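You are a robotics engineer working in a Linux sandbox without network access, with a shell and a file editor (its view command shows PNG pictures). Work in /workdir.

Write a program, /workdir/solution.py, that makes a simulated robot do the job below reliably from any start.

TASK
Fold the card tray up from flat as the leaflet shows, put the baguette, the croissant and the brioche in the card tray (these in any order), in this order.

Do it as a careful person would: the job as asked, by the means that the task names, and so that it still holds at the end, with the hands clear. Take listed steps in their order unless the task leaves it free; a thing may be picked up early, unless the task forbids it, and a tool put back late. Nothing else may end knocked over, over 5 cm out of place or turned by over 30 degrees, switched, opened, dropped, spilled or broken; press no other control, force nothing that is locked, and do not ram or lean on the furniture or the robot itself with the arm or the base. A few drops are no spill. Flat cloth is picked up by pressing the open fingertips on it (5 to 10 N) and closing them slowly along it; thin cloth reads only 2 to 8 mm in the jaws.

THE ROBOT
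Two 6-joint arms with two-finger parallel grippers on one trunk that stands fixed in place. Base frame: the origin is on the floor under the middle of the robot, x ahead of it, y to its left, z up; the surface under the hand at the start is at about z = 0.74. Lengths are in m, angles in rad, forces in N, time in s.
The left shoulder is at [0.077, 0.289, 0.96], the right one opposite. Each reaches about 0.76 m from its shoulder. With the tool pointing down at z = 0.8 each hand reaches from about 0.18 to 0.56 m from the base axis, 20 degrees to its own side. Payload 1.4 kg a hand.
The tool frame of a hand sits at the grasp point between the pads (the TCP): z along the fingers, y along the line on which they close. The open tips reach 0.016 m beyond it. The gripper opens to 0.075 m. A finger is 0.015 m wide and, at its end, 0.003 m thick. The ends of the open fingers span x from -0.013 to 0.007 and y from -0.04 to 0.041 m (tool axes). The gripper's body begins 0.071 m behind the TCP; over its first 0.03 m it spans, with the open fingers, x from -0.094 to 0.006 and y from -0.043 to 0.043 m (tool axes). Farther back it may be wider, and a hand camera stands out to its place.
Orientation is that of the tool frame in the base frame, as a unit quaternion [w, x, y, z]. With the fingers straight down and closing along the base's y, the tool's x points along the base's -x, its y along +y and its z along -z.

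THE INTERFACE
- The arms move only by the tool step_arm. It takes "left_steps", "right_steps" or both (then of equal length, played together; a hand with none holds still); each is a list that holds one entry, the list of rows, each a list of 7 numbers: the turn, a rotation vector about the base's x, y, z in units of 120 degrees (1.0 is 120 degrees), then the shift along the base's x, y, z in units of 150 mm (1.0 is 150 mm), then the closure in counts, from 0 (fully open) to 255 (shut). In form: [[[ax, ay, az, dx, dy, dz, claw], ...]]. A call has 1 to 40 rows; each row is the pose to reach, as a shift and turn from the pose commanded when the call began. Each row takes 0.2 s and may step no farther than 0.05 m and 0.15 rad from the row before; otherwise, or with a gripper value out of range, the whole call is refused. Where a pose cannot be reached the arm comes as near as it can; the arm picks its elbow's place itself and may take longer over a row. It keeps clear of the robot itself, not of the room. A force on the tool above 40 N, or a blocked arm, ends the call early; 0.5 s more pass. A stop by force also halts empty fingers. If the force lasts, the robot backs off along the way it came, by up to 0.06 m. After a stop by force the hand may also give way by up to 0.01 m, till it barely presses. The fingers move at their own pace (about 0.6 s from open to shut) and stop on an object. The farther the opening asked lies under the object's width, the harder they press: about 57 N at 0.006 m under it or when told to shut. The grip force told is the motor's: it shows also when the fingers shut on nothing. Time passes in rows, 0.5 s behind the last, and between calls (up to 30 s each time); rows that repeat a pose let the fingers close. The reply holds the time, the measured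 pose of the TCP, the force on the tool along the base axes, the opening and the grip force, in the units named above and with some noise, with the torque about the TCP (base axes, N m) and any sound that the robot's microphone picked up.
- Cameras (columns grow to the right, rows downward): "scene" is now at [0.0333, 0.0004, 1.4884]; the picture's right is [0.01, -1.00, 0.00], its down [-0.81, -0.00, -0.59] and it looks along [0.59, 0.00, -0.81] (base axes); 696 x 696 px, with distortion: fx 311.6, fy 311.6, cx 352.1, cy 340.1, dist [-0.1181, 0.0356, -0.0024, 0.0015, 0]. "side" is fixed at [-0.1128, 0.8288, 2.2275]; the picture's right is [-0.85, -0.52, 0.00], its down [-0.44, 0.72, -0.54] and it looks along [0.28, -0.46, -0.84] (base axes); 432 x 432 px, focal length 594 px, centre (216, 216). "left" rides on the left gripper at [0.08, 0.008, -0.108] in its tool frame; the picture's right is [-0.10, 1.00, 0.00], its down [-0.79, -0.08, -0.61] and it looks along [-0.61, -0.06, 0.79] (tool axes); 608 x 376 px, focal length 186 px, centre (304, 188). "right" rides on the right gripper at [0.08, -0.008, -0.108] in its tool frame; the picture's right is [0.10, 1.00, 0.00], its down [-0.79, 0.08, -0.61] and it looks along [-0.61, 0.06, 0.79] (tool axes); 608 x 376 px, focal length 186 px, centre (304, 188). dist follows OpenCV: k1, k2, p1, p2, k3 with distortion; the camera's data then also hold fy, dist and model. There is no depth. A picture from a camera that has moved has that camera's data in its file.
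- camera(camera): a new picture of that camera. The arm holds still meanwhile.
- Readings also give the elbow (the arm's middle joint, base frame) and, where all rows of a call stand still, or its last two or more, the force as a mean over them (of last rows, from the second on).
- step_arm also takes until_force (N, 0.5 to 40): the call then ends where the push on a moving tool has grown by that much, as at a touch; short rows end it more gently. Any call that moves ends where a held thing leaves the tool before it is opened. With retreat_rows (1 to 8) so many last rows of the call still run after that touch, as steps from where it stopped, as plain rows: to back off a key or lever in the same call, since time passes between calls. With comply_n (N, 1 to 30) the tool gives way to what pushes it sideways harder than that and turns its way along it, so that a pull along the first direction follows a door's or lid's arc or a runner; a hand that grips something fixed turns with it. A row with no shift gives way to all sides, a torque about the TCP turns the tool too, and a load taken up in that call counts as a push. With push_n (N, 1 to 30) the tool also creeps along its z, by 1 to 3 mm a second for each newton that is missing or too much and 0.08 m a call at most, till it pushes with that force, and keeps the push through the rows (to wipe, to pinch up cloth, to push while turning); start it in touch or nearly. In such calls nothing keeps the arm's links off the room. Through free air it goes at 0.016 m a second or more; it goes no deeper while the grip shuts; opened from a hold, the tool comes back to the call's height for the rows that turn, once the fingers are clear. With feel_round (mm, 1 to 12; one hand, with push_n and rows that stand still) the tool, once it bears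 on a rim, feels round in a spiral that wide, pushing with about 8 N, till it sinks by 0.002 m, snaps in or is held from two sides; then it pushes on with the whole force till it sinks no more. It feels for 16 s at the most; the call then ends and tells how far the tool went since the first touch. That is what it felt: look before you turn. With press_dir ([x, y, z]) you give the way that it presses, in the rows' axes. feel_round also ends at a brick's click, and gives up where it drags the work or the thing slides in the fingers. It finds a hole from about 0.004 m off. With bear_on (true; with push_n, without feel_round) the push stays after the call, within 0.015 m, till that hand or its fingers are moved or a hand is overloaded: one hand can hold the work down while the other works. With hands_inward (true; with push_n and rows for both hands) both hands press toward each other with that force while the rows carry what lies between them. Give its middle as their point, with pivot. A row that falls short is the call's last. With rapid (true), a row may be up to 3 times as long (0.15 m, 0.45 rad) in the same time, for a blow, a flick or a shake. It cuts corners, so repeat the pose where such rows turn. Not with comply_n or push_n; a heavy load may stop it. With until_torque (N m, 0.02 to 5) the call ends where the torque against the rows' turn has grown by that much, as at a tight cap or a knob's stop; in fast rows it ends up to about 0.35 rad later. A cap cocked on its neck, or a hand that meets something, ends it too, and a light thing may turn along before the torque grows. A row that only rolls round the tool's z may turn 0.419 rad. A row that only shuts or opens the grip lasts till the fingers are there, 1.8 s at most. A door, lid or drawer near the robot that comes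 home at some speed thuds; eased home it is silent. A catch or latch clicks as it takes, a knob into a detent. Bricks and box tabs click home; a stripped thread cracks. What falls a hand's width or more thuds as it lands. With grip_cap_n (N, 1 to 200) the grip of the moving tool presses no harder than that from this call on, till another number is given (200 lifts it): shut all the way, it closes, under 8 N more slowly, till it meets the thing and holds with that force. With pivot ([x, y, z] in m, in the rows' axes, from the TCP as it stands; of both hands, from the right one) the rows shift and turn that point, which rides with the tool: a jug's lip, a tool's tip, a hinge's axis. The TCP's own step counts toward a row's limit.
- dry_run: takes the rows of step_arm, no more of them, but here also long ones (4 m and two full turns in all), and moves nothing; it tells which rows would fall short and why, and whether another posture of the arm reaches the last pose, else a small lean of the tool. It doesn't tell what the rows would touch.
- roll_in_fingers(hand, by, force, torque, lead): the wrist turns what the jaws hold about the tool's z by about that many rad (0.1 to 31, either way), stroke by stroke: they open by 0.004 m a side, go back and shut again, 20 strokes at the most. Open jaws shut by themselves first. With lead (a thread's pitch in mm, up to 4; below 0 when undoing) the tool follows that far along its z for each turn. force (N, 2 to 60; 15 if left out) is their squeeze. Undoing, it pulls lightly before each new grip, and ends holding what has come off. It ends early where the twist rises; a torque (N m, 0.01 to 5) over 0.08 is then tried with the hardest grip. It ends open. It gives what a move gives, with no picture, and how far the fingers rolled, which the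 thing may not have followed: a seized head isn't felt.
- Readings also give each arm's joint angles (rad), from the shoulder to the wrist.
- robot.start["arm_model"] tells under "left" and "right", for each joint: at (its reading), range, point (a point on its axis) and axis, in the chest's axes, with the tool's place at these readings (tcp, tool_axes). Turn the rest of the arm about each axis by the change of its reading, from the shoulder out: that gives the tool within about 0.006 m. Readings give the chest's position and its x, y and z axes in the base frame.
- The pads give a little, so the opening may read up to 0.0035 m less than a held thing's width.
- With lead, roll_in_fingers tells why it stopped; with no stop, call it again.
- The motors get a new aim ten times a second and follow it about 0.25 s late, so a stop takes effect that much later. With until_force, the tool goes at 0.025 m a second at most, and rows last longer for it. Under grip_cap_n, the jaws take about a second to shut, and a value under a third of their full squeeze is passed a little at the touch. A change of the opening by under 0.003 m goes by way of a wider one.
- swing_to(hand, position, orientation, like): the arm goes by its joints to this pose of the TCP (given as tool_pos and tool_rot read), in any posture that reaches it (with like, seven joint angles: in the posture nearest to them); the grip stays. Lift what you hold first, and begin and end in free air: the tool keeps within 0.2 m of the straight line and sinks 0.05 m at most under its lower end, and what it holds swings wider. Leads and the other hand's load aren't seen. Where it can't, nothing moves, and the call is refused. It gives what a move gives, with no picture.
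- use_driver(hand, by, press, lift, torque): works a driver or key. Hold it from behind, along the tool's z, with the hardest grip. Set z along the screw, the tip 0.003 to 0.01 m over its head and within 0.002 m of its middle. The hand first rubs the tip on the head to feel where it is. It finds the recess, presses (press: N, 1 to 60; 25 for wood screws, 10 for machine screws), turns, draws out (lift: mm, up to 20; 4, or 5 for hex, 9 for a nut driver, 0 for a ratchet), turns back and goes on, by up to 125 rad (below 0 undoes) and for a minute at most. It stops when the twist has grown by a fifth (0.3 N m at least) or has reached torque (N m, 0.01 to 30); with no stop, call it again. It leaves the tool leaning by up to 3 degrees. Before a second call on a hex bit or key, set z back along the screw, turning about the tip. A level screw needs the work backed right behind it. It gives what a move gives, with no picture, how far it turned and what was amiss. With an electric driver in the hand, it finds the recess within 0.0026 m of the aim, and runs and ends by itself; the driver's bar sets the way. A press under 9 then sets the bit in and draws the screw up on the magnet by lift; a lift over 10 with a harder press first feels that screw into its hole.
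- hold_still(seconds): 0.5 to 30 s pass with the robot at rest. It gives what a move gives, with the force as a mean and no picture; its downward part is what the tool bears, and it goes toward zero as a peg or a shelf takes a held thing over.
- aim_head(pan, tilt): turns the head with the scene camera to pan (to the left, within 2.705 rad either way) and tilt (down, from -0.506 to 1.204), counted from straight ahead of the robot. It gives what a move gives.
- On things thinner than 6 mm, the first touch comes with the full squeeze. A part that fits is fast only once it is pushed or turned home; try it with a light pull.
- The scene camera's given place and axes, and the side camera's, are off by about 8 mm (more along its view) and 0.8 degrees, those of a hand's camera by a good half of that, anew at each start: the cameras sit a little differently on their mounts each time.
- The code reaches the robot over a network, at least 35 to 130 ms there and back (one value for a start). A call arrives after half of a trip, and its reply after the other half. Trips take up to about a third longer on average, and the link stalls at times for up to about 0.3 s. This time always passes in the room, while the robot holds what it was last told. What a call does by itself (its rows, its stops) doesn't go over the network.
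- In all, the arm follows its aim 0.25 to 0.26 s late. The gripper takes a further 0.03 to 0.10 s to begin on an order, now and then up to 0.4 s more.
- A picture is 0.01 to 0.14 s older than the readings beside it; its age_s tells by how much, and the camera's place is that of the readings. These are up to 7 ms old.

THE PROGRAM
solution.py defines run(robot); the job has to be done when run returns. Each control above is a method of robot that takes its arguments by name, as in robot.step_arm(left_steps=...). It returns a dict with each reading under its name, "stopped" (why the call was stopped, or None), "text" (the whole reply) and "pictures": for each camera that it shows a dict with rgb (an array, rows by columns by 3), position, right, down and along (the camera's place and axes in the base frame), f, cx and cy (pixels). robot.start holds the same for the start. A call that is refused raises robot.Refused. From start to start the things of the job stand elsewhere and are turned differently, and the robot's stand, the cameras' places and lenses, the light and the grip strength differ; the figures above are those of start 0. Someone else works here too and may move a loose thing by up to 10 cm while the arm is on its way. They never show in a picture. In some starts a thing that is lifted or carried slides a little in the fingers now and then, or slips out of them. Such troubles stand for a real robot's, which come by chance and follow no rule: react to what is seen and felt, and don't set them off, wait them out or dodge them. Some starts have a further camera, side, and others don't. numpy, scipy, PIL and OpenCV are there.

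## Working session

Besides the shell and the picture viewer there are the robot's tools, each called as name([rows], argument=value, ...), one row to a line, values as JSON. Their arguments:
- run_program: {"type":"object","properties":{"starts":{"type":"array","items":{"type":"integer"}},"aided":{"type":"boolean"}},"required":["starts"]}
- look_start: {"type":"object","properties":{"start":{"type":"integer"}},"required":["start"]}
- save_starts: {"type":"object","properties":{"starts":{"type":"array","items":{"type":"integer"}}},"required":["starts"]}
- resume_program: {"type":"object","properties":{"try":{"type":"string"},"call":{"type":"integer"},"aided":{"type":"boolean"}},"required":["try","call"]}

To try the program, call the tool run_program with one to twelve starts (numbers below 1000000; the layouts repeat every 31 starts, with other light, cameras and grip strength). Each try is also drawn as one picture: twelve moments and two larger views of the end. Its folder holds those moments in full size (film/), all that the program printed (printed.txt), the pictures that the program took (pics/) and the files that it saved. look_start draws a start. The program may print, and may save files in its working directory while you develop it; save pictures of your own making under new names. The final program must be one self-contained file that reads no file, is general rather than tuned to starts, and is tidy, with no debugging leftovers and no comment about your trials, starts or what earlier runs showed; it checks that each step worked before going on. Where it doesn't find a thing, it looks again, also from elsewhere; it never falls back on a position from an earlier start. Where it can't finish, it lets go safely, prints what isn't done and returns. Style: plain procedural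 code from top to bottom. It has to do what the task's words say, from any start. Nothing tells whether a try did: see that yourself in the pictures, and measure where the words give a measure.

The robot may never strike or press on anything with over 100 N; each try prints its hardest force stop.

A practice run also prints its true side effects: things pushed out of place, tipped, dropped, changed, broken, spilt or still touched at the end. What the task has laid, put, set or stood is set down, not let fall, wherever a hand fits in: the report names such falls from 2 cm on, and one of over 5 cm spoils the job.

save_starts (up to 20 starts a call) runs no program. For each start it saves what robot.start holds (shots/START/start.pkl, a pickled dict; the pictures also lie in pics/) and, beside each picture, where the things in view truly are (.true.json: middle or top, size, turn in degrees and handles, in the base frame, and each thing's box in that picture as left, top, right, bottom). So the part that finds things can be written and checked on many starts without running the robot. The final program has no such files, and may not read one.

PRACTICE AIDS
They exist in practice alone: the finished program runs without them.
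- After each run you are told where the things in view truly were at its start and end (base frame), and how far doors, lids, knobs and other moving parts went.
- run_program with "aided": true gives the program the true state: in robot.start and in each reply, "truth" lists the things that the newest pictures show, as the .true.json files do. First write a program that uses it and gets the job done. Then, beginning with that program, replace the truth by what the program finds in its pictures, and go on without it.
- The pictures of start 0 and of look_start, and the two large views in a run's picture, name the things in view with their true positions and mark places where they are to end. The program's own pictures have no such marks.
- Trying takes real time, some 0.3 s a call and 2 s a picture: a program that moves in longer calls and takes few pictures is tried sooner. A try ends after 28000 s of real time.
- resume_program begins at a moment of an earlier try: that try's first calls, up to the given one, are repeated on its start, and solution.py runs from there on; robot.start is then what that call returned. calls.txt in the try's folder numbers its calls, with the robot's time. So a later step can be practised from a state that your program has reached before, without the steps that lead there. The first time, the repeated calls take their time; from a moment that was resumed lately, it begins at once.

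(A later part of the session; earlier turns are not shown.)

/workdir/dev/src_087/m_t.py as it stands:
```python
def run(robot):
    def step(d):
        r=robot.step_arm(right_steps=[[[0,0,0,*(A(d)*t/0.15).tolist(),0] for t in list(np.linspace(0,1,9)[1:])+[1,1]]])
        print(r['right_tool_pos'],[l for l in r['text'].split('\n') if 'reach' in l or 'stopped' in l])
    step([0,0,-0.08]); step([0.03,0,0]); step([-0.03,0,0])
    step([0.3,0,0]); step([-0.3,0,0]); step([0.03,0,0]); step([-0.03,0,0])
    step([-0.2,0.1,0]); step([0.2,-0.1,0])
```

```bash
cd /workdir; for k in 3 14; do echo == $k; grep -n -E "STEP|TROUBLE|NOTE|ear |survey|#[0-9]" runs/091_start$k/log.txt | cut -c1-230 | head -120; done
```

```text
== 3
2:survey [0.4282 0.3035 0.741 ] -13.7 edge 0.259 board (array([ 0.5275, -0.205 ]), 0) [0.519, -0.2, 0.746]
3:    #3  tray [0.419, 0.308, 0.741] -104.0 tilt 0 
4:STEP first_look ()
10:survey [0.4206 0.3115 0.741 ] -13.7 edge 0.251 board (array([ 0.52  , -0.1975]), 0) [0.519, -0.2, 0.746]
11:    #12  tray [0.419, 0.308, 0.741] -104.0 tilt 0 
20:survey [0.3687 0.1739 0.741 ] -0.0 edge 0.254 board (array([ 0.52  , -0.1975]), 0) [0.519, -0.2, 0.746]
21:    #30  tray [0.366, 0.17, 0.741] -90.0 tilt 0 
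29:survey [0.3746 0.1455 0.741 ] 0.4 edge 0.254 board (array([ 0.52  , -0.1975]), 0) [0.519, -0.2, 0.746]
30:    #42  tray [0.371, 0.142, 0.741] -90.0 tilt 0 
32:STEP fold_wall (-1,)
40:  NOTE left hand out of reach, approached as far as the arm can: row 8 (row 8: the arm would meet the robot's body; short by 0.004 m and 0.0 rad)
41:TROUBLE fold_wall a pose is out of reach
43:survey [0.3737 0.1446 0.741 ] 0.2 edge 0.254 board (array([ 0.52  , -0.1975]), 0) [0.519, -0.2, 0.746]
44:    #58  tray [0.37, 0.141, 0.741] -90.0 tilt 0 
46:STEP fold_wall (-1,)
54:  NOTE left hand out of reach, approached as far as the arm can: row 8 (row 8: the arm would meet the robot's body; short by 0.004 m and 0.0 rad)
55:TROUBLE fold_wall a pose is out of reach
57:survey [0.3728 0.1439 0.741 ] 0.0 edge 0.254 board (array([ 0.52  , -0.1975]), 0) [0.519, -0.2, 0.746]
58:    #74  tray [0.369, 0.14, 0.741] -90.0 tilt 0 
66:survey [0.387  0.1505 0.741 ] -0.5 edge 0.251 board (array([ 0.52  , -0.1975]), 0) [0.519, -0.2, 0.746]
67:    #86  tray [0.384, 0.147, 0.741] -91.0 tilt 0 
69:STEP fold_wall (-1,)
87:  NOTE stopped in row 7 (left hand): the held thing left the tool; the commanded pose is now the measured one
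96:survey [0.3916 0.1545 0.741 ] -1.5 edge 0.251 board (array([ 0.52  , -0.1975]), 0) [0.519, -0.2, 0.746]
97:    #132  tray [0.388, 0.151, 0.741] -92.0 tilt 0 F=84 RFe=-1 RBe=1 LFe=-2
99:STEP fold_wall (1,)
117:  NOTE stopped in row 7 (left hand): the held thing left the tool; the commanded pose is now the measured one
126:survey [0.3952 0.1601 0.741 ] -4.8 edge 0.251 board (array([ 0.52  , -0.1975]), 0) [0.519, -0.2, 0.746]
127:    #178  tray [0.392, 0.157, 0.741] -95.0 tilt 0 F=84 B=86 RFe=-1 RBe=-6 LFe=-1 LBe=6
135:survey [0.3856 0.1528 0.741 ] -1.3 edge 0.251 board (array([ 0.52  , -0.1975]), 0) [0.519, -0.2, 0.746]
136:    #190  tray [0.383, 0.149, 0.741] -92.0 tilt 0 F=83 B=86 RFe=-1 RBe=-6 LFe=-1 LBe=6
138:STEP fold_ears ('left',)
145:   ear [ 43.5 161.2  13.8] [5.7, 2.0, -2.1] B=91 LBe=51
146:   ear [65.6 58.2 20.8] B=79 LBe=161
149:   ear [-71.4 172.   15. ] [-9.0, 4.3, 8.9] F=102 LFe=25 LBe=82 Lo=-6 Lt=2 Li=3
150:   ear [-93.6 105.8  23.8] F=92 B=83 Lo=-0 Lt=-0 Li=0
151:   ear [-42.5 159.4  18.8] [-3.8, 2.2, 2.0] F=84 LFe=10
152:   ear [-73.2  78.7  21.4] F=93 LFe=20
153:   ear [-40.6 159.7  20.2] [-2.6, 2.3, 0.6] F=84 LFe=10
154:   ear [-63.6  64.7  18.6] F=93
156:survey [0.4253 0.1491 0.741 ] -19.8 edge 0.251 board (array([ 0.52  , -0.1975]), 0) [0.519, -0.2, 0.746]
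157:    #227  tray [0.422, 0.145, 0.741] -110.0 tilt 0 F=84 B=83 RFe=-1 RBe=-4 LFe=9 LBe=82
165:survey [0.3938 0.1479 0.741 ] -5.7 edge 0.251 board (array([ 0.52  , -0.1975]), 0) [0.519, -0.2, 0.746]
166:    #239  tray [0.391, 0.144, 0.741] -96.0 tilt 0 F=84 B=83 RFe=-1 RBe=-4 LFe=9 LBe=82 Rt=1
174:survey [0.3882 0.1494 0.741 ] -2.9 edge 0.251 board (array([ 0.52  , -0.1975]), 0) [0.519, -0.2, 0.746]
175:    #251  tray [0.386, 0.146, 0.741] -93.0 tilt 0 F=84 B=83 RFe=-1 RBe=-4 LFe=9 LBe=82 Rt=1
177:STEP fold_ears ('right',)
184:   ear [  40.1 -164.3    6.7] [4.0, 3.3, -2.1] F=84 B=91 RBe=51
185:   ear [ 64.8 -55.   20.4] B=82 RBe=166
188:   ear [-108.  -173.6    3.7] [-14.0, -7.2, 15.9] RBe=86
189:   ear [-67.9 -56.7  14.2] F=82 RFe=172
191:survey [0.3975 0.1521 0.741 ] 2.4 edge 0.251 board (array([ 0.52  , -0.1975]), 0) [0.519, -0.2, 0.746]
192:    #278  tray [0.394, 0.149, 0.741] -88.0 tilt 0 F=82 B=81 RFe=88 RBe=85 LFe=9 LBe=81
194:STEP fold_end ('right',)
238:TROUBLE fold_end an end flap does not come up
240:survey [0.396  0.1517 0.741 ] 2.6 edge 0.251 board (array([ 0.52  , -0.1975]), 0) [0.519, -0.2, 0.746]
241:    #348  tray [0.393, 0.148, 0.741] -88.0 tilt 0 F=82 B=81 RFe=88 RBe=85 LFe=9 LBe=81
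249:survey [0.3843 0.1504 0.741 ] 2.7 edge 0.251 board (array([ 0.52  , -0.1975]), 0) [0.519, -0.2, 0.746]
250:    #360  tray [0.381, 0.147, 0.741] -88.0 tilt 0 F=82 B=81 RFe=88 RBe=85 LFe=9 LBe=81
258:survey [0.3842 0.1503 0.741 ] 2.7 edge 0.251 board (array([ 0.52  , -0.1975]), 0) [0.519, -0.2, 0.746]
259:    #372  tray [0.381, 0.147, 0.741] -88.0 tilt 0 F=82 B=81 RFe=88 RBe=85 LFe=9 LBe=81
267:survey [0.3837 0.1499 0.741 ] 2.7 edge 0.251 board (array([ 0.52  , -0.1975]), 0) [0.519, -0.2, 0.746]
268:    #384  tray [0.38, 0.146, 0.741] -88.0 tilt 0 F=82 B=81 RFe=88 RBe=85 LFe=9 LBe=81
276:survey [0.3832 0.1496 0.741 ] 2.6 edge 0.251 board (array([ 0.52  , -0.1975]), 0) [0.519, -0.2, 0.746]
277:    #396  tray [0.38, 0.146, 0.741] -88.0 tilt 0 F=82 B=81 RFe=88 RBe=85 LFe=9 LBe=81
278:STEP fold_end ('right',)
316:  NOTE heard: click, click
321:    #454  tray [0.379, 0.144, 0.741] -88.0 tilt 0 F=85 B=87 RFe=90 RBe=90 LFe=9 LBe=81 Ro=89 Rt=88 Ri=91
323:survey [0.3807 0.1464 0.741 ] 2.1 edge 0.251 board (array([ 0.52  , -0.1975]), 0) [0.519, -0.2, 0.746]
324:    #457  tray [0.379, 0.144, 0.741] -88.0 tilt 0 F=85 B=87 RFe=90 RBe=90 LFe=9 LBe=81 Ro=89 Rt=88 Ri=91
326:STEP fold_end ('left',)
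370:TROUBLE fold_end an end flap does not come up
372:survey [0.3842 0.1397 0.741 ] 1.2 edge 0.251 board (array([ 0.52  , -0.1975]), 0) [0.519, -0.2, 0.746]
373:    #527  tray [0.38, 0.137, 0.741] -89.0 tilt 0 F=85 B=87 RFe=90 RBe=90 LFe=11 LBe=81 Ro=89 Rt=88 Ri=91 Lo=1 Lt=-2 Li=5
381:survey [0.3819 0.1468 0.741 ] 1.2 edge 0.251 board (array([ 0.52  , -0.1975]), 0) [0.519, -0.2, 0.746]
382:    #539  tray [0.38, 0.147, 0.741] -89.0 tilt 0 F=85 B=87 RFe=90 RBe=90 LFe=11 LBe=81 Ro=89 Rt=88 Ri=91 Lt=-1 Li=5
384:STEP fold_end ('left',)
396:  NOTE stopped in row 4 (right hand): the force on the tool passed its limit at 40 N (the readings are from after the stop); the commanded pose is now the measured one
397:TROUBLE fold_end stopped in row 4 (right hand): the force on the tool passed its limit at 40 N (the readings are from after the stop); the commanded pose is now the measured one
399:survey [0.3817 0.1411 0.741 ] 1.0 edge 0.251 board (array([ 0.52  , -0.1975]), 0) [0.519, -0.2, 0.746]
400:    #561  tray [0.38, 0.141, 0.741] -90.0 tilt 0 F=85 B=87 RFe=90 RBe=90 LFe=11 LBe=81 Ro=89 Rt=88 Ri=91 Lt=-1 Li=7
408:survey [0.3932 0.1534 0.741 ] 1.2 edge 0.251 board (array([ 0.52  , -0.1975]), 0) [0.519, -0.2, 0.746]
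409:    #573  tray [0.392, 0.154, 0.741] -89.0 tilt 0 F=85 B=87 RFe=90 RBe=90 LFe=11 LBe=80 Ro=89 Rt=88 Ri=91 Lt=-2 Li=7
411:STEP fold_end ('left',)
455:TROUBLE fold_end an end flap does not come up
457:survey [0.394  0.1435 0.741 ] 0.9 edge 0.251 board (array([ 0.52  , -0.1975]), 0) [0.519, -0.2, 0.746]
458:    #643  tray [0.391, 0.144, 0.741] -90.0 tilt 0 F=85 B=87 RFe=90 RBe=90 LFe=12 LBe=80 Ro=89 Rt=88 Ri=91 Lt=-2 Li=8
466:survey [0.4036 0.1551 0.741 ] 1.0 edge 0.251 board (array([ 0.52  , -0.1975]), 0) [0.519, -0.2, 0.746]
467:    #655  tray [0.402, 0.155, 0.741] -90.0 tilt 0 F=85 B=87 RFe=90 RBe=90 LFe=12 LBe=80 Ro=89 Rt=88 Ri=91 Lt=-2 Li=8
469:STEP fold_end ('left',)
513:TROUBLE fold_end an end flap does not come up
515:survey [0.403  0.1489 0.741 ] 0.8 edge 0.251 board (array([ 0.52  , -0.1975]), 0) [0.519, -0.2, 0.746]
516:    #725  tray [0.401, 0.149, 0.741] -90.0 tilt 0 F=85 B=87 RFe=90 RBe=90 LFe=12 LBe=80 Ro=89 Rt=88 Ri=91 Lt=-2 Li=8
524:survey [0.3853 0.1503 0.741 ] 1.5 edge 0.251 board (array([ 0.52  , -0.1975]), 0) [0.519, -0.2, 0.746]
525:    #737  tray [0.384, 0.151, 0.741] -89.0 tilt 0 F=85 B=87 RFe=90 RBe=90 LFe=12 LBe=80 Ro=89 Rt=88 Ri=91 Lt=-2 Li=8
527:STEP fold_end ('left',)
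571:TROUBLE fold_end an end flap does not come up
573:survey [0.3849 0.1434 0.741 ] 0.7 edge 0.251 board (array([ 0.52  , -0.1975]), 0) [0.519, -0.2, 0.746]
574:    #807  tray [0.384, 0.144, 0.742] -90.0 tilt 0 F=85 B=86 RFe=90 RBe=90 LFe=11 LBe=80 Ro=89 Rt=88 Ri=91 Lo=-2 Lt=-1 Li=13
576:STEP fold_end ('left',)
620:TROUBLE fold_end an end flap does not come up
== 14
2:survey [0.398  0.1462 0.741 ] -15.1 edge 0.244 board (array([ 0.4175, -0.2425]), 71) [0.433, -0.244, 0.746]
3:    #3  tray [0.397, 0.146, 0.741] 76.0 tilt 0 
4:STEP first_look ()
10:survey [0.3988 0.141  0.741 ] -15.1 edge 0.244 board (array([ 0.42  , -0.2475]), 71) [0.433, -0.244, 0.746]
11:    #12  tray [0.397, 0.146, 0.741] 76.0 tilt 0 
20:survey [0.3783 0.1376 0.741 ] -2.6 edge 0.244 board (array([ 0.42  , -0.2475]), 71) [0.433, -0.244, 0.746]
21:    #29  tray [0.377, 0.142, 0.741] 89.0 tilt 0 
23:STEP fold_wall (-1,)
41:  NOTE stopped in row 3 (right hand): the force on the tool passed its limit at 40 N (the readings are from after the stop); the commanded pose is now the measured one
42:TROUBLE fold_wall stopped in row 3 (right hand): the force on the tool passed its limit at 40 N (the readings are from after the stop); the commanded pose is now the measured one
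44:survey [0.3808 0.1392 0.741 ] -2.0 edge 0.251 board (array([ 0.42  , -0.2475]), 71) [0.433, -0.244, 0.746]
45:    #63  tray [0.379, 0.143, 0.741] 89.0 tilt 0 B=35 RBe=6 LFe=1 Lo=1
47:STEP fold_wall (-1,)
63:survey [0.382  0.1447 0.741 ] -2.3 edge 0.249 board (array([ 0.42  , -0.2475]), 71) [0.433, -0.244, 0.746]
64:    #92  tray [0.381, 0.149, 0.741] 89.0 tilt 0 B=85 RBe=-2 LFe=1 LBe=-1 Lo=1
66:STEP fold_wall (1,)
92:survey [0.3795 0.1482 0.741 ] -1.9 edge 0.249 board (array([ 0.42  , -0.2475]), 71) [0.433, -0.244, 0.746]
93:    #137  tray [0.379, 0.152, 0.741] 89.0 tilt 0 F=86 B=84 RFe=1 RBe=-1 LFe=-13 LBe=-1 Ro=1 Ri=1 Lo=1
95:STEP fold_ears ('left',)
102:   ear [ 42.1 161.6  14.6] [4.6, 1.7, -1.8] F=91 RFe=50
103:   ear [66.3 58.3 20.9] F=81 RFe=159
106:   ear [-72.6 172.9  15.5] [-8.6, 4.0, 7.9] F=85 B=104 RFe=81 RBe=25 Ro=-8 Rt=2 Ri=4
107:   ear [-90.5 105.4  22. ] F=86 B=95 Ro=-2 Rt=1 Ri=1
108:   ear [-43.9 160.9  20.3] [-2.7, 1.4, 0.9] B=85 RBe=9 Ro=0
109:   ear [-66.6  63.1  18.8] B=92
111:survey [0.4169 0.1405 0.741 ] -17.9 edge 0.251 board (array([ 0.42  , -0.2475]), 71) [0.433, -0.244, 0.746]
112:    #169  tray [0.416, 0.145, 0.741] 73.0 tilt 0 F=86 B=85 RFe=81 RBe=8 LFe=-14 LBe=-1 Lo=1
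120:survey [0.3882 0.1378 0.741 ] -3.0 edge 0.251 board (array([ 0.42  , -0.2475]), 71) [0.433, -0.244, 0.746]
121:    #181  tray [0.388, 0.142, 0.741] 88.0 tilt 0 F=86 B=85 RFe=80 RBe=8 LFe=-14 LBe=-1
123:STEP fold_ears ('right',)
130:   ear [  43.  -163.5   12.7] [5.1, 2.4, -1.5] B=85 LFe=48 Lo=0
131:   ear [ 64.2 -58.4  24.3] F=78 LFe=159
134:   ear [ -45.  -158.7   20.6] [-4.6, -2.9, 2.2] B=89 LFe=81 LBe=52
135:   ear [-64.  -58.   21.8] B=84 LBe=154
137:survey [0.3882 0.1379 0.741 ] -2.9 edge 0.251 board (array([ 0.42  , -0.2475]), 71) [0.433, -0.244, 0.746]
138:    #208  tray [0.387, 0.142, 0.741] 88.0 tilt 0 F=78 B=83 RFe=80 RBe=8 LFe=81 LBe=79
140:STEP fold_end ('right',)
169:  NOTE heard: click, click
174:    #252  tray [0.387, 0.138, 0.741] 89.0 tilt 0 F=86 B=86 RFe=80 RBe=8 LFe=90 LBe=90 Ro=1 Lo=89 Lt=87 Li=92
176:survey [0.3868 0.1308 0.741 ] -2.7 edge 0.251 board (array([ 0.42  , -0.2475]), 71) [0.433, -0.244, 0.746]
177:    #255  tray [0.387, 0.138, 0.741] 89.0 tilt 0 F=86 B=86 RFe=80 RBe=8 LFe=90 LBe=90 Ro=1 Lo=89 Lt=87 Li=92
185:survey [0.3834 0.1378 0.741 ] -0.1 edge 0.251 board (array([ 0.42  , -0.2475]), 71) [0.433, -0.244, 0.746]
186:    #267  tray [0.383, 0.147, 0.741] 91.0 tilt 0 F=86 B=86 RFe=80 RBe=8 LFe=90 LBe=90 Lo=89 Lt=87 Li=92
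188:STEP fold_end ('left',)
209:  NOTE stopped in row 10 (right hand): the force on the tool passed its limit at 40 N (the readings are from after the stop); the commanded pose is now the measured on
210:TROUBLE fold_end stopped in row 10 (right hand): the force on the tool passed its limit at 40 N (the readings are from after the stop); the commanded pose is now the measured one
212:survey [0.3741 0.1377 0.741 ] -0.2 edge 0.251 board (array([ 0.42  , -0.2475]), 71) [0.433, -0.244, 0.746]
213:    #302  tray [0.384, 0.148, 0.741] 91.0 tilt 0 F=86 B=86 RFe=80 RBe=8 LFe=90 LBe=90 Ro=1 Rt=-1 Ri=-1 Lo=89 Lt=87 Li=92
221:survey [0.3855 0.1401 0.741 ] 0.9 edge 0.251 board (array([ 0.42  , -0.2475]), 71) [0.433, -0.244, 0.746]
222:    #314  tray [0.395, 0.151, 0.741] 92.0 tilt 0 F=86 B=86 RFe=80 RBe=8 LFe=90 LBe=90 Ro=1 Rt=-1 Ri=-1 Lo=89 Lt=87 Li=92
224:STEP fold_end ('left',)
268:TROUBLE fold_end an end flap does not come up
270:survey [0.3875 0.139  0.741 ] 0.5 edge 0.251 board (array([ 0.42  , -0.2475]), 71) [0.433, -0.244, 0.746]
271:    #384  tray [0.397, 0.149, 0.741] 92.0 tilt 0 F=86 B=86 RFe=80 RBe=8 LFe=90 LBe=90 Ro=1 Rt=-1 Ri=-1 Lo=89 Lt=87 Li=92
279:survey [0.3942 0.1361 0.741 ] 0.6 edge 0.251 board (array([ 0.42  , -0.2475]), 71) [0.433, -0.244, 0.746]
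280:    #396  tray [0.404, 0.147, 0.741] 92.0 tilt 0 F=86 B=86 RFe=80 RBe=8 LFe=90 LBe=90 Ro=1 Rt=-1 Ri=-1 Lo=89 Lt=87 Li=92
282:STEP fold_end ('left',)
294:  NOTE stopped in row 13 (right hand): the force on the tool passed its limit at 40 N (the readings are from after the stop); the commanded pose is now the measured on
295:TROUBLE fold_end stopped in row 13 (right hand): the force on the tool passed its limit at 40 N (the readings are from after the stop); the commanded pose is now the measured one
297:survey [0.3938 0.1358 0.741 ] 0.4 edge 0.251 board (array([ 0.42  , -0.2475]), 71) [0.433, -0.244, 0.746]
298:    #417  tray [0.405, 0.146, 0.741] 92.0 tilt 0 F=86 B=86 RFe=80 RBe=8 LFe=90 LBe=90 Ro=1 Rt=-1 Ri=-1 Lo=89 Lt=87 Li=92
306:survey [0.4088 0.1355 0.741 ] 1.3 edge 0.251 board (array([ 0.42  , -0.2475]), 71) [0.433, -0.244, 0.746]
307:    #429  tray [0.418, 0.147, 0.741] 92.0 tilt 0 F=86 B=86 RFe=80 RBe=8 LFe=90 LBe=90 Lo=89 Lt=87 Li=92
309:STEP fold_end ('left',)
353:TROUBLE fold_end an end flap does not come up
355:survey [0.4072 0.1353 0.741 ] 0.9 edge 0.251 board (array([ 0.42  , -0.2475]), 71) [0.433, -0.244, 0.746]
356:    #499  tray [0.416, 0.146, 0.741] 92.0 tilt 0 F=86 B=86 RFe=79 RBe=9 LFe=90 LBe=90 Ro=1 Rt=-1 Ri=-1 Lo=89 Lt=87 Li=92
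364:survey [0.3864 0.1405 0.741 ] 2.3 edge 0.251 board (array([ 0.42  , -0.2475]), 71) [0.433, -0.244, 0.746]
365:    #511  tray [0.395, 0.151, 0.741] 93.0 tilt 0 F=86 B=86 RFe=79 RBe=8 LFe=90 LBe=90 Ro=1 Rt=-1 Ri=-1 Lo=89 Lt=87 Li=92
367:STEP fold_end ('left',)
411:TROUBLE fold_end an end flap does not come up
413:survey [0.3882 0.1363 0.741 ] 2.1 edge 0.251 board (array([ 0.42  , -0.2475]), 71) [0.433, -0.244, 0.746]
414:    #581  tray [0.396, 0.147, 0.741] 93.0 tilt 0 F=86 B=85 RFe=79 RBe=9 LFe=90 LBe=90 Ro=1 Rt=-2 Ri=5 Lo=89 Lt=87 Li=92
424:survey [0.3747 0.1393 0.741 ] 1.6 edge 0.251 board (array([ 0.42  , -0.2475]), 71) [0.433, -0.244, 0.746]
425:    #593  tray [0.384, 0.15, 0.741] 93.0 tilt 0 F=86 B=85 RFe=79 RBe=8 LFe=90 LBe=90 Rt=-1 Ri=5 Lo=89 Lt=87 Li=92
427:STEP fold_end ('left',)
471:TROUBLE fold_end an end flap does not come up
```

```bash
cd /workdir; for d in runs/08[4-9]_start* runs/09*_start*; do [ -f $d/log.txt ] && grep -E "^   ear \[ *-[0-9. -]*\] \[|locate (left|right)|STEP fold_ears" $d/log.txt | awk -v d=$(basename $d) '/STEP/{on=1} /locate/{l=$0} /   ear/{print d, $0, "|", substr(l,index(l,"] [")+2)}' ; done | cut -c1-190; sed -n 138,155p runs/091_start3/log.txt
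```

```text
085_start0    ear [-47.8 162.4  19.5] [-3.5, 2.2, 2.6] F=92 LFe=47 LBe=82 | [ 1.2 -0.7 -4.4]
085_start0    ear [ -45.6 -158.7   19.8] [-3.9, -3.8, 1.3] F=89 RFe=53 RBe=83 | [-0.8 -0.5 -1.1]
085_start1    ear [-67.1 172.5  15.8] [-6.6, 4.4, 4.3] F=92 B=81 LFe=33 LBe=84 Lt=-0 | [-0.3  1.5  2.9]
085_start1    ear [ -45.8 -158.2   18. ] [-4.3, -3.4, 1.1] F=88 RFe=51 RBe=87 | [-2.7  1.3 -0.8]
085_start10    ear [-70.8 173.2  16.7] [-8.7, 3.4, 8.0] F=95 LFe=29 LBe=84 Lo=-2 | [ 1.3  1.7 -0.5]
085_start10    ear [-42.  159.2  19.3] [-3.2, 2.0, 1.3] F=86 LFe=20 | [ 1.3  1.7 -0.5]
085_start10    ear [-41.3 159.3  19.3] [-3.2, 2.7, 1.9] F=86 LFe=47 | [ 1.3  1.7 -0.5]
085_start10    ear [ -45.8 -159.5   19.8] [-4.1, -4.0, 1.3] F=86 B=82 RFe=51 RBe=85 | [-0.6  0.4 -2.5]
085_start11    ear [-69.2 172.7  16.3] [-8.0, 3.7, 8.0] F=94 LFe=31 LBe=84 Lo=-2 | [ 1.9 -1.  -1.7]
085_start11    ear [-42.3 160.9  18.7] [-2.9, 1.6, 2.0] F=86 LFe=50 | [ 1.9 -1.  -1.7]
085_start11    ear [ -44.9 -159.2   20.1] [-3.5, -3.7, 1.3] F=88 RFe=52 RBe=88 | [ 4.1 -0.4 -1.9]
085_start13    ear [-46.6 161.9  18.3] [-5.1, 2.1, 2.8] F=91 LFe=52 LBe=83 | [-0.3  1.6 -1.6]
085_start13    ear [ -45.1 -158.3   20.2] [-4.0, -3.4, 1.2] F=87 RFe=52 RBe=81 | [-1.1  0.9  0.1]
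085_start16    ear [-48.  162.7  18.1] [-3.8, 2.4, 1.7] B=91 RBe=50 | [-1.8  2.3  2.7]
085_start16    ear [ -44.4 -160.4   20.9] [-4.4, -3.5, 1.9] LBe=47 | [ 0.6  1.7 -0.9]
085_start2    ear [-45.4 161.2  18.5] [-2.3, 1.1, 1.6] B=90 RFe=83 RBe=52 | [-1.6  1.  -4. ]
085_start2    ear [ -46.  -159.1   20.7] [-4.6, -4.3, 1.7] B=88 LFe=83 LBe=53 | [-0.9  3.1 -2.9]
085_start23    ear [-54.2 167.6  17.3] [-4.8, 0.8, 1.7] F=92 LFe=43 LBe=80 | [-1.7 -4.3  3.7]
085_start23    ear [ -44.7 -157.5   21.4] [-4.4, -3.4, 1.5] F=86 RFe=52 RBe=83 | [ 1.1 -2.1 -0.8]
085_start24    ear [-59.9 168.2  15.5] [-5.7, 3.8, 5.5] B=92 RFe=85 RBe=40 | [ 0.2 -0.5 -1.8]
085_start29    ear [-48.8 161.7  17.5] [-3.5, 1.2, 2.3] F=91 LFe=52 | [0.  4.3 1.6]
085_start29    ear [ -44.9 -158.9   20.3] [-3.5, -3.7, 1.4] F=87 RFe=52 | [ 1.5  1.  -2.4]
085_start4    ear [-66.5 169.3  13.7] [-7.0, 3.3, 3.5] F=92 LFe=35 LBe=82 | [-3.9 -1.2  2.3]
085_start4    ear [ -45.8 -158.9   19.1] [-4.8, -3.5, 1.7] F=87 RFe=49 RBe=84 | [ 1.   1.3 -1.1]
085_start7    ear [-74.1 174.1  15.2] [-8.5, 4.2, 7.4] F=93 LFe=29 LBe=82 | [-0.1 -1.5  2.3]
085_start7    ear [ -45.2 -159.9   20.3] [-5.0, -2.9, 2.5] F=88 RFe=47 RBe=85 | [ 4.  -2.4  3.3]
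086_start1    ear [-65.8 168.7  18.4] [-7.0, 3.4, 7.5] F=92 LFe=39 LBe=83 | [0.1 1.1 2.9]
086_start1    ear [ -45.2 -158.1   19.1] [-4.2, -3.7, 1.3] F=90 RFe=53 RBe=87 | [-2.7  1.5 -0.8]
086_start16    ear [-49.6 160.9  16.7] [-4.4, 2.6, 2.0] B=91 RFe=84 RBe=54 | [-2.5  2.1  1.9]
086_start16    ear [ -44.  -159.9   20.1] [-3.3, -3.0, 2.3] LFe=83 LBe=47 | [ 0.4  1.1 -1. ]
086_start19    ear [-67.3 174.1  14.1] [-5.4, 4.4, 3.0] F=92 LFe=32 LBe=84 Lt=-0 | [-0.7 -1.7 -0. ]
086_start19    ear [ -46.3 -161.1   16.9] [-3.4, -2.6, 0.6] F=87 B=82 RFe=50 RBe=85 | [-1.7  2.7 -1.6]
086_start22    ear [-55.2 166.7  17.4] [-4.8, 2.6, 3.4] F=92 LFe=45 LBe=84 | [-0.9  0.4 -0.6]
086_start22    ear [ -46.2 -158.8   19. ] [-3.9, -2.9, 1.6] F=88 B=82 RFe=50 RBe=84 | [-0.3  1.4  0.1]
086_start23    ear [-64.5 169.1  14.8] [-6.3, 2.4, 4.2] F=92 LFe=39 LBe=80 | [-1.6 -4.1  3.6]
086_start23    ear [ -44.6 -158.9   21.4] [-4.1, -2.0, 2.1] F=84 RFe=51 RBe=82 | [ 0.6 -2.5 -1.1]
086_start24    ear [-65.2 172.3  15.2] [-5.9, 4.3, 2.7] B=92 RFe=81 RBe=36 | [-0.3 -0.3 -1.1]
086_start24    ear [ -45.1 -158.8   19.5] [-2.9, -3.3, 2.0] B=88 LFe=84 LBe=51 | [ 1.5 -4.5  2.4]
086_start28    ear [-54.6 164.1  16.6] [-5.6, 2.6, 4.0] F=92 LFe=48 LBe=84 | [-0.1  1.8  1.8]
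086_start28    ear [ -44.4 -157.1   20.7] [-3.4, -3.6, 1.8] F=91 RFe=58 RBe=86 | [2.  2.1 0.5]
086_start29    ear [-45.2 161.5  17.5] [-3.3, 1.0, 1.0] F=91 LFe=53 LBe=85 | [-0.4  4.   1.1]
086_start29    ear [ -44.5 -158.8   20.3] [-3.5, -2.9, 0.7] F=86 RFe=52 RBe=85 | [ 1.3  0.5 -1.5]
086_start4    ear [-45.7 160.6  18.1] [-2.8, 2.0, 0.6] F=91 LFe=53 LBe=83 | [-3.5 -2.1  2.4]
086_start4    ear [ -45.7 -159.    20. ] [-3.3, -3.8, 2.3] F=85 RFe=49 RBe=83 | [ 0.6  1.7 -1. ]
086_start7    ear [-68.8 173.3  15.4] [-7.6, 3.8, 6.6] F=94 LFe=31 LBe=83 Lo=-2 | [ 0.3 -1.4  2.2]
086_start7    ear [-41.8 161.   19.7] [-3.3, 2.0, 1.4] LFe=80 | [ 0.3 -1.4  2.2]
086_start7    ear [ -45.2 -161.3   19.8] [-3.7, -3.8, 2.1] F=89 RFe=44 RBe=85 | [ 3.6 -2.3  3.1]
086_start8    ear [-58.9 167.9  15.7] [-5.4, 3.9, 3.7] F=92 LFe=37 LBe=84 | [ 0.8 -0.3 -4.2]
086_start8    ear [ -45.4 -158.8   20.1] [-3.1, -2.4, 2.3] F=89 RFe=52 RBe=86 | [-0.4 -0.7 -0.2]
091_start12    ear [-58.1 166.7  16.3] [-5.7, 3.6, 2.4] F=92 LFe=48 LBe=85 | [-2.7  2.1  3.8]
091_start12    ear [ -45.8 -158.8   20.3] [-3.9, -3.7, 2.0] F=87 RFe=51 RBe=83 | [-0.2 -1.8  1.1]
091_start14    ear [-72.6 172.9  15.5] [-8.6, 4.0, 7.9] F=85 B=104 RFe=81 RBe=25 Ro=-8 Rt=2 Ri=4 | [ 1.7 -2.6  3.1]
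091_start14    ear [-43.9 160.9  20.3] [-2.7, 1.4, 0.9] B=85 RBe=9 Ro=0 | [ 1.7 -2.6  3.1]
091_start14    ear [ -45.  -158.7   20.6] [-4.6, -2.9, 2.2] B=89 LFe=81 LBe=52 | [-0.9  2.3  1.5]
091_start15    ear [-77.3 172.2  13.8] [-8.8, 2.7, 9.6] B=93 RFe=84 RBe=28 | [-1.  -2.4  0.2]
091_start15    ear [-42.1 159.3  19.1] [-3.9, 2.0, 1.2] B=85 RBe=48 | [-1.  -2.4  0.2]
091_start15    ear [ -46.4 -159.1   15.8] [-3.5, -3.8, 2.4] B=91 LFe=85 LBe=57 | [ 3.9 -2.  -3.9]
091_start17    ear [-69.5 171.3  16. ] [-7.2, 3.6, 6.7] F=92 LFe=35 LBe=82 | [ 0.1  1.3 -0.1]
091_start17    ear [ -44.9 -158.4   19.1] [-3.1, -3.7, 0.7] F=86 RFe=50 RBe=84 | [ 0.2 -3.2  2.7]
091_start18    ear [-66.  172.   14.8] [-6.7, 4.3, 4.5] F=92 LFe=36 LBe=83 | [ 0.  -0.9 -0.6]
091_start18    ear [ -45.5 -158.9   19.2] [-3.8, -2.1, 1.9] F=87 RFe=49 RBe=87 | [-2.   0.5  0.3]
091_start21    ear [-66.7 168.5  16. ] [-8.0, 3.1, 7.9] B=92 RFe=84 RBe=39 | [0.9 2.3 0.8]
091_start21    ear [ -45.1 -159.9   14.8] [-3.7, -2.6, 1.2] F=82 B=89 LFe=85 LBe=54 | [ 0.8  0.1 -2.8]
091_start23    ear [-61.4 170.5  15.5] [-5.8, 4.0, 2.7] F=92 LFe=38 LBe=80 | [-1.5 -4.5  4. ]
091_start23    ear [ -44.9 -158.7   20.5] [-3.9, -3.4, 1.7] F=85 B=79 RFe=50 RBe=88 | [ 0.5 -2.8 -1. ]
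091_start27    ear [-68.1 172.5  15.7] [-6.2, 4.1, 6.4] B=92 RFe=84 RBe=35 | [-0.3  0.2  0.9]
091_start27    ear [ -44.6 -158.7   21. ] [-3.5, -3.9, 1.3] B=88 LFe=86 LBe=53 | [ 2.1 -2.5  0.5]
091_start3    ear [-71.4 172.   15. ] [-9.0, 4.3, 8.9] F=102 LFe=25 LBe=82 Lo=-6 Lt=2 Li=3 | [-0.2 -3.1  0.2]
091_start3    ear [-42.5 159.4  18.8] [-3.8, 2.2, 2.0] F=84 LFe=10 | [-0.2 -3.1  0.2]
091_start3    ear [-40.6 159.7  20.2] [-2.6, 2.3, 0.6] F=84 LFe=10 | [-0.2 -3.1  0.2]
091_start3    ear [-108.  -173.6    3.7] [-14.0, -7.2, 15.9] RBe=86 | [ 1.1 -1.  -3.7]
091_start5    ear [-60.9 168.2  16.5] [-7.0, 3.9, 5.7] F=92 LFe=42 LBe=86 | [-0.3  2.6  1.1]
091_start5    ear [ -46.1 -160.5   16.6] [-3.4, -2.7, 2.0] F=86 RFe=49 RBe=86 | [-1.2  0.9 -0.2]
091_start6    ear [-67.  172.3  15.5] [-7.5, 3.2, 5.5] F=92 LFe=35 LBe=83 | [-0.2 -1.2 -0.9]
091_start6    ear [ -45.  -158.9   16.9] [-3.4, -2.6, 3.1] F=85 RFe=51 RBe=83 | [ 1.1  0.4 -1.8]
STEP fold_ears ('left',)
plan 0.29 [ 0.    -0.06   0.001] [25.  0.  0.]
   fit 247 323 0.004 [-0.4 -0.3 -0.5] [ 7.3 -7.3  2.6] [ 2. -2.]
  locate right [0.3785 0.1604 0.7469] [ 1.3 -1.1 -3.2]
hold [ -3.4 -61.2   0.1] [2.9, 0.5, 12.0]
   fit 128 163 0.002 [ 0.   0.1 -0. ] [-0.3  3.  -2.6] [1. 0.]
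  locate left [0.3858 0.1498 0.745 ] [-0.3 -3.1 -0.2]
   ear [ 43.5 161.2  13.8] [5.7, 2.0, -2.1] B=91 LBe=51
   ear [65.6 58.2 20.8] B=79 LBe=161
   fit 376 482 0.001 [-0.2  0.  -0.4] [-2.2 -2.6  5. ] [-4. -4.  0.]
  locate left [0.3881 0.1523 0.7399] [-0.2 -3.1  0.2]
   ear [-71.4 172.   15. ] [-9.0, 4.3, 8.9] F=102 LFe=25 LBe=82 Lo=-6 Lt=2 Li=3
   ear [-93.6 105.8  23.8] F=92 B=83 Lo=-0 Lt=-0 Li=0
   ear [-42.5 159.4  18.8] [-3.8, 2.2, 2.0] F=84 LFe=10
   ear [-73.2  78.7  21.4] F=93 LFe=20
   ear [-40.6 159.7  20.2] [-2.6, 2.3, 0.6] F=84 LFe=10
   ear [-63.6  64.7  18.6] F=93
   fit 321 358 0.002 [ 0.2  0.1 -0.2] [28.7  0.6 -0. ] [-3. -3. -2.  0.]
```

```bash
cd /workdir; cat dev/fake2.py | head -80; cat src/m_t.py; sed -n 183,192p runs/091_start3/calls.txt | cut -c1-150; sed -n 130,140p runs/091_start14/calls.txt | cut -c1-150; grep -n "calib" runs/091_start3/log.txt runs/091_start14/log.txt
```

```text
# the whole job against a perfect arm
import sys,pickle; src=open('/workdir/dev/fake.py').read().split("def locate")[0]; exec(src)
L=pickle.load(open('/workdir/dev/layouts.pkl','rb'))
def locate(h,held=None): S.white[h]=A([150,150,150.]); S.eye[h]=(np.eye(3),A([0.08,0,-0.108])); return picture(h)
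def roll_flap(*a): return True
def raise_wall(a,*x): S.angle['wall',a]=40; return True
def flat_in_jaws(): return True
def raise_flap(*a): return True
def pinch_end(*a): S.clicks=2; return True
def flush(): pass
def dump(*a): pass
def note(r): pass
_s=survey
def survey(first=0):
    if not hasattr(S,'frame'):
        S.c=_s(); S.breads=find_breads(S.c); S.breads={n:(S.tray[0]+S.tray[1]@m,y+yaw_of(S.tray[1])) for n,(m,y) in S.breads.items()}; S.done={}
    S.frame={h:S.tray for h in SIDE}
    for h in SIDE: park(h)
    return S.c
_d=drag
def drag(way,turn):
    _d(way,turn)
_pb=move_board
def move_board(way):
    _pb(way); S.board=(S.board[0]+way,S.board[1])
    S.breads={n:(m+np.r_[way,0],y) for n,(m,y) in S.breads.items()}
_fb=find_breads
def find_breads(c):
    if not hasattr(S,'done'): return _fb(c)
    return {**{n:(to_tray(m),y-yaw_of(S.tray[1])) for n,(m,y) in S.breads.items()},**S.done}
def see_bread(hand,c,middle,*a): return middle,0
_p=put
def put(hand,name,berth,R,o): _p(hand,name,berth,R,o); S.done[name]=(berth,90)
def opening(h): return 0.045 if S.loading and S.claw.get(h)==255 else S.last[h+'_opening']
for k in list(map(int,sys.argv[1:])) or range(31):
    LOG.clear(); S.__dict__.clear(); f=Fake(k); print(k,end=' '); run(f)
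    print('   edge %.2f'%S.edge,np.round(S.tray[0][:2],2),[l.split()[1] for l in LOG if l.startswith('plan')],f.n,round(f.t),[l[:60] for l in LOG if l.startswith(('TROUBLE','push'))],flush=True)
    if len(sys.argv)<5: print('\n'.join(l for l in LOG if l.startswith(('BREAD','  option'))))
def tb(): log('BOARD',S.board,[TRUTH[n]['centre'] for n in BREADS])
def run(robot):
  try:
    begin(robot)
    for hand in SIDE: swing(hand, *parking(hand))
    attempt(first_look); survey(); tb()
    if S.board[0][0]>0.65:
        S.board_home=S.board; drag_board(A([-0.19,-0.02]))
    else: make_room(max(0.375,S.edge+0.04))
    tb()
    for _ in range(2):
        if np.linalg.norm(S.board_home[0] - S.board[0]) < 0.025: break
        drag_board(S.board_home[0] - S.board[0]); tb()
  except Trouble: trouble()
  finally: flush()
183 161.3 s dry_run
184 162.5 s step_arm
185 162.6 s dry_run
186 164.4 s step_arm
187 164.4 s dry_run
188 165.2 s step_arm
189 165.3 s dry_run
190 167.1 s step_arm
191 167.2 s camera
192 167.4 s dry_run
130 120.5 s step_arm
131 120.5 s dry_run
132 121.7 s step_arm
133 121.7 s dry_run
134 123.5 s step_arm
135 123.5 s dry_run
136 124.3 s step_arm
137 124.3 s dry_run
138 126.1 s step_arm
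139 126.1 s camera
140 126.4 s dry_run
runs/091_start3/log.txt:5:calib left [ 0.0013  0.002  -0.0084]
runs/091_start3/log.txt:14:calib right [ 0.0035  0.0001 -0.0002]
runs/091_start14/log.txt:5:calib left [-0.0004  0.0048 -0.0046]
runs/091_start14/log.txt:14:calib right [-0.0064  0.0008  0.0009]
```

```bash
cd /workdir; sed -n 194,238p runs/091_start3/log.txt | cut -c1-160 | head -30; echo; grep -n -A60 "STEP load" runs/091_start12/log.txt | grep -v -E "option|fit|bread " | cut -c1-160 | head -70
```

```text
STEP fold_end ('right',)
plan 0.46 [0.    0.05  0.001] [-25.   0.   0.]
10 (0, 28)
   fit 306 352 0.005 [-0.2  0.1  0. ] [2.3 4.9 0.1] [-2. -4. -4. -2.  3.  1.]
  locate left [0.3953 0.1471 0.7409] [-1.  -2.9 -0.4]
hold [-1.4 50.5 -0.2] [-1.1, 3.1, 17.2]
   fit 154 174 0.0 [ 0.   0.9 -0.5] [ 6.  -4.5  1.1] [-4. -4.  0.  1.  0.  3.]
  locate right [0.3913 0.1563 0.7422] [ 1.1 -1.9 -3.3]
   down [110.9  -1. ] [-1.  -6.9] 0.0 RFe=88
   meet [99.3 -0.2] [-5.3 -5.5] 0.0 
   push [87.5  0.7] [-7.5 -4.5] 0.0 
   lift [87.1  2.8] [-10.9   4.6] 0.0 
   rise [50.  30.4] [0.5 3. ] 0.0 
   free [99.4 72.7] [0.2 5. ] 0.0 
   round [26.8 18.8] [-0.1 -0.8] 49.9 
   grip [42.2 26.8] [0.1 0.3] 0.0 
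   free [12.3 91.3] [1.1 5.3] 29.9 
   down [109.   -1.2] [-1.1 -7. ] 0.0 
   meet [100.3   0.1] [-5.5 -5.7] 0.0 
   push [87.8  0.8] [-7.5 -4.7] 0.0 
   lift [87.4  4.2] [-11.1   3.4] 0.0 
   rise [49.3 30. ] [0.4 3.9] 0.0 
   free [100.   73.2] [0.3 5. ] 0.0 
   round [26.9 19. ] [ 0.  -0.8] 50.5 
   grip [42.7 27.1] [0.3 0.7] 0.0 
   free [11.9 92.2] [0.8 4.6] 29.9 
   down [108.7  -0.5] [-1.1 -7.1] 0.0 
   meet [97.5 -0.4] [-5.  -5.2] 0.0 
   push [88.3  0.2] [-7.6 -4.6] 0.0 
   lift [87.7  2.9] [-11.    4.2] 0.0 

231:STEP load ()
233-survey [0.3892 0.0758 0.741 ] -0.8 edge 0.246 board (array([ 0.4625, -0.19  ]), 21) [0.469, -0.194, 0.746]
234-    #315  tray [0.393, 0.077, 0.741] -90.0 tilt 0 F=86 B=86 RFe=90 RBe=90 LFe=90 LBe=90 Ro=89 Rt=92 Ri=87 Lo=89 Lt=89 Li=90
244-BREAD baguette right
246-  see 0.81 1 [ 5.2583 -0.1545] 3 [ 0.3825 -0.2225]
247-    true [0.387, -0.226, 0.77] 21.0
248-  touch [  -6.3 -304.7   11.8] [  -2.5205 -302.2922   16.768 ] 0.0748 [-0.6, 1.0, 6.2]
249-  see 0.72 1 [2.5 0. ] 0 [ 0.385  -0.2225]
250-  gripped [  -1.6 -304.    10.5] 0.0432 6.6
252-  locate right [0.3925 0.0883 0.744 ] [ 0.9 -1.2  2.4]
253-  see 0.73 1 [1.2567 4.2818] -3 [0.4275 0.065 ]
254-  touch [40.6 -4.9  6.5] [45.3584  0.4107  3.5   ] 0.0432 [-5.9, -7.4, 7.8]
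255-  let go 0.0591 0.0
257-survey [0.3872 0.0756 0.741 ] -1.0 edge 0.246 board (array([ 0.46, -0.19]), 22) [0.469, -0.194, 0.746]
258-    #336  tray [0.392, 0.077, 0.741] -90.0 tilt 0 F=86 B=86 RFe=90 RBe=90 LFe=90 LBe=90 Ro=89 Rt=92 Ri=87 Lo=89 Lt=89 Li=90
266-BREAD croissant right
268-  see 0.53 0.94 [7.8688 2.3912] 18 [ 0.5425 -0.155 ]
269-    true [0.55, -0.163, 0.771] 21.0
270-  touch [ 156.8 -234.9   12.9] [ 164.1859 -233.8873   16.768 ] 0.0751 [0.5, 1.5, 7.5]
271-  see 0.46 0.94 [-1.6801  1.1454] 0 [ 0.5425 -0.1575]
272-  gripped [ 164.3 -237.1   16. ] 0.0448 2.7
273-  gripped [ 164.3 -237.2   16. ] 0.0448 2.7
275-  locate right [0.3894 0.0878 0.7428] [ 1.  -1.1  2.7]
276-  see 0.44 0.94 [ 6.9172 -7.4949] 3 [0.355 0.09 ]
277-  touch [-44.6  41.7  10.1] [-42.6909  44.6278   7.9568] 0.0354 [-6.2, -9.9, 7.1]
278-  let go 0.0513 0.1
280-survey [0.387  0.0749 0.741 ] -0.5 edge 0.249 board (array([ 0.46, -0.19]), 22) [0.469, -0.194, 0.746]
281-    #358  tray [0.392, 0.077, 0.741] -90.0 tilt 0 F=86 B=86 RFe=90 RBe=90 LFe=90 LBe=90 Ro=89 Rt=92 Ri=87 Lo=89 Lt=89 Li=90
287-BREAD brioche right
289-  see 0.68 0.94 [ 3.267  -4.0444] 0 [ 0.475 -0.225]
290-    true [0.478, -0.223, 0.78] 21.0
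291-  touch [  89.7 -300.3    7.5] [  93.4259 -298.919    13.    ] 0.0751 [3.6, 1.6, 7.2]
```

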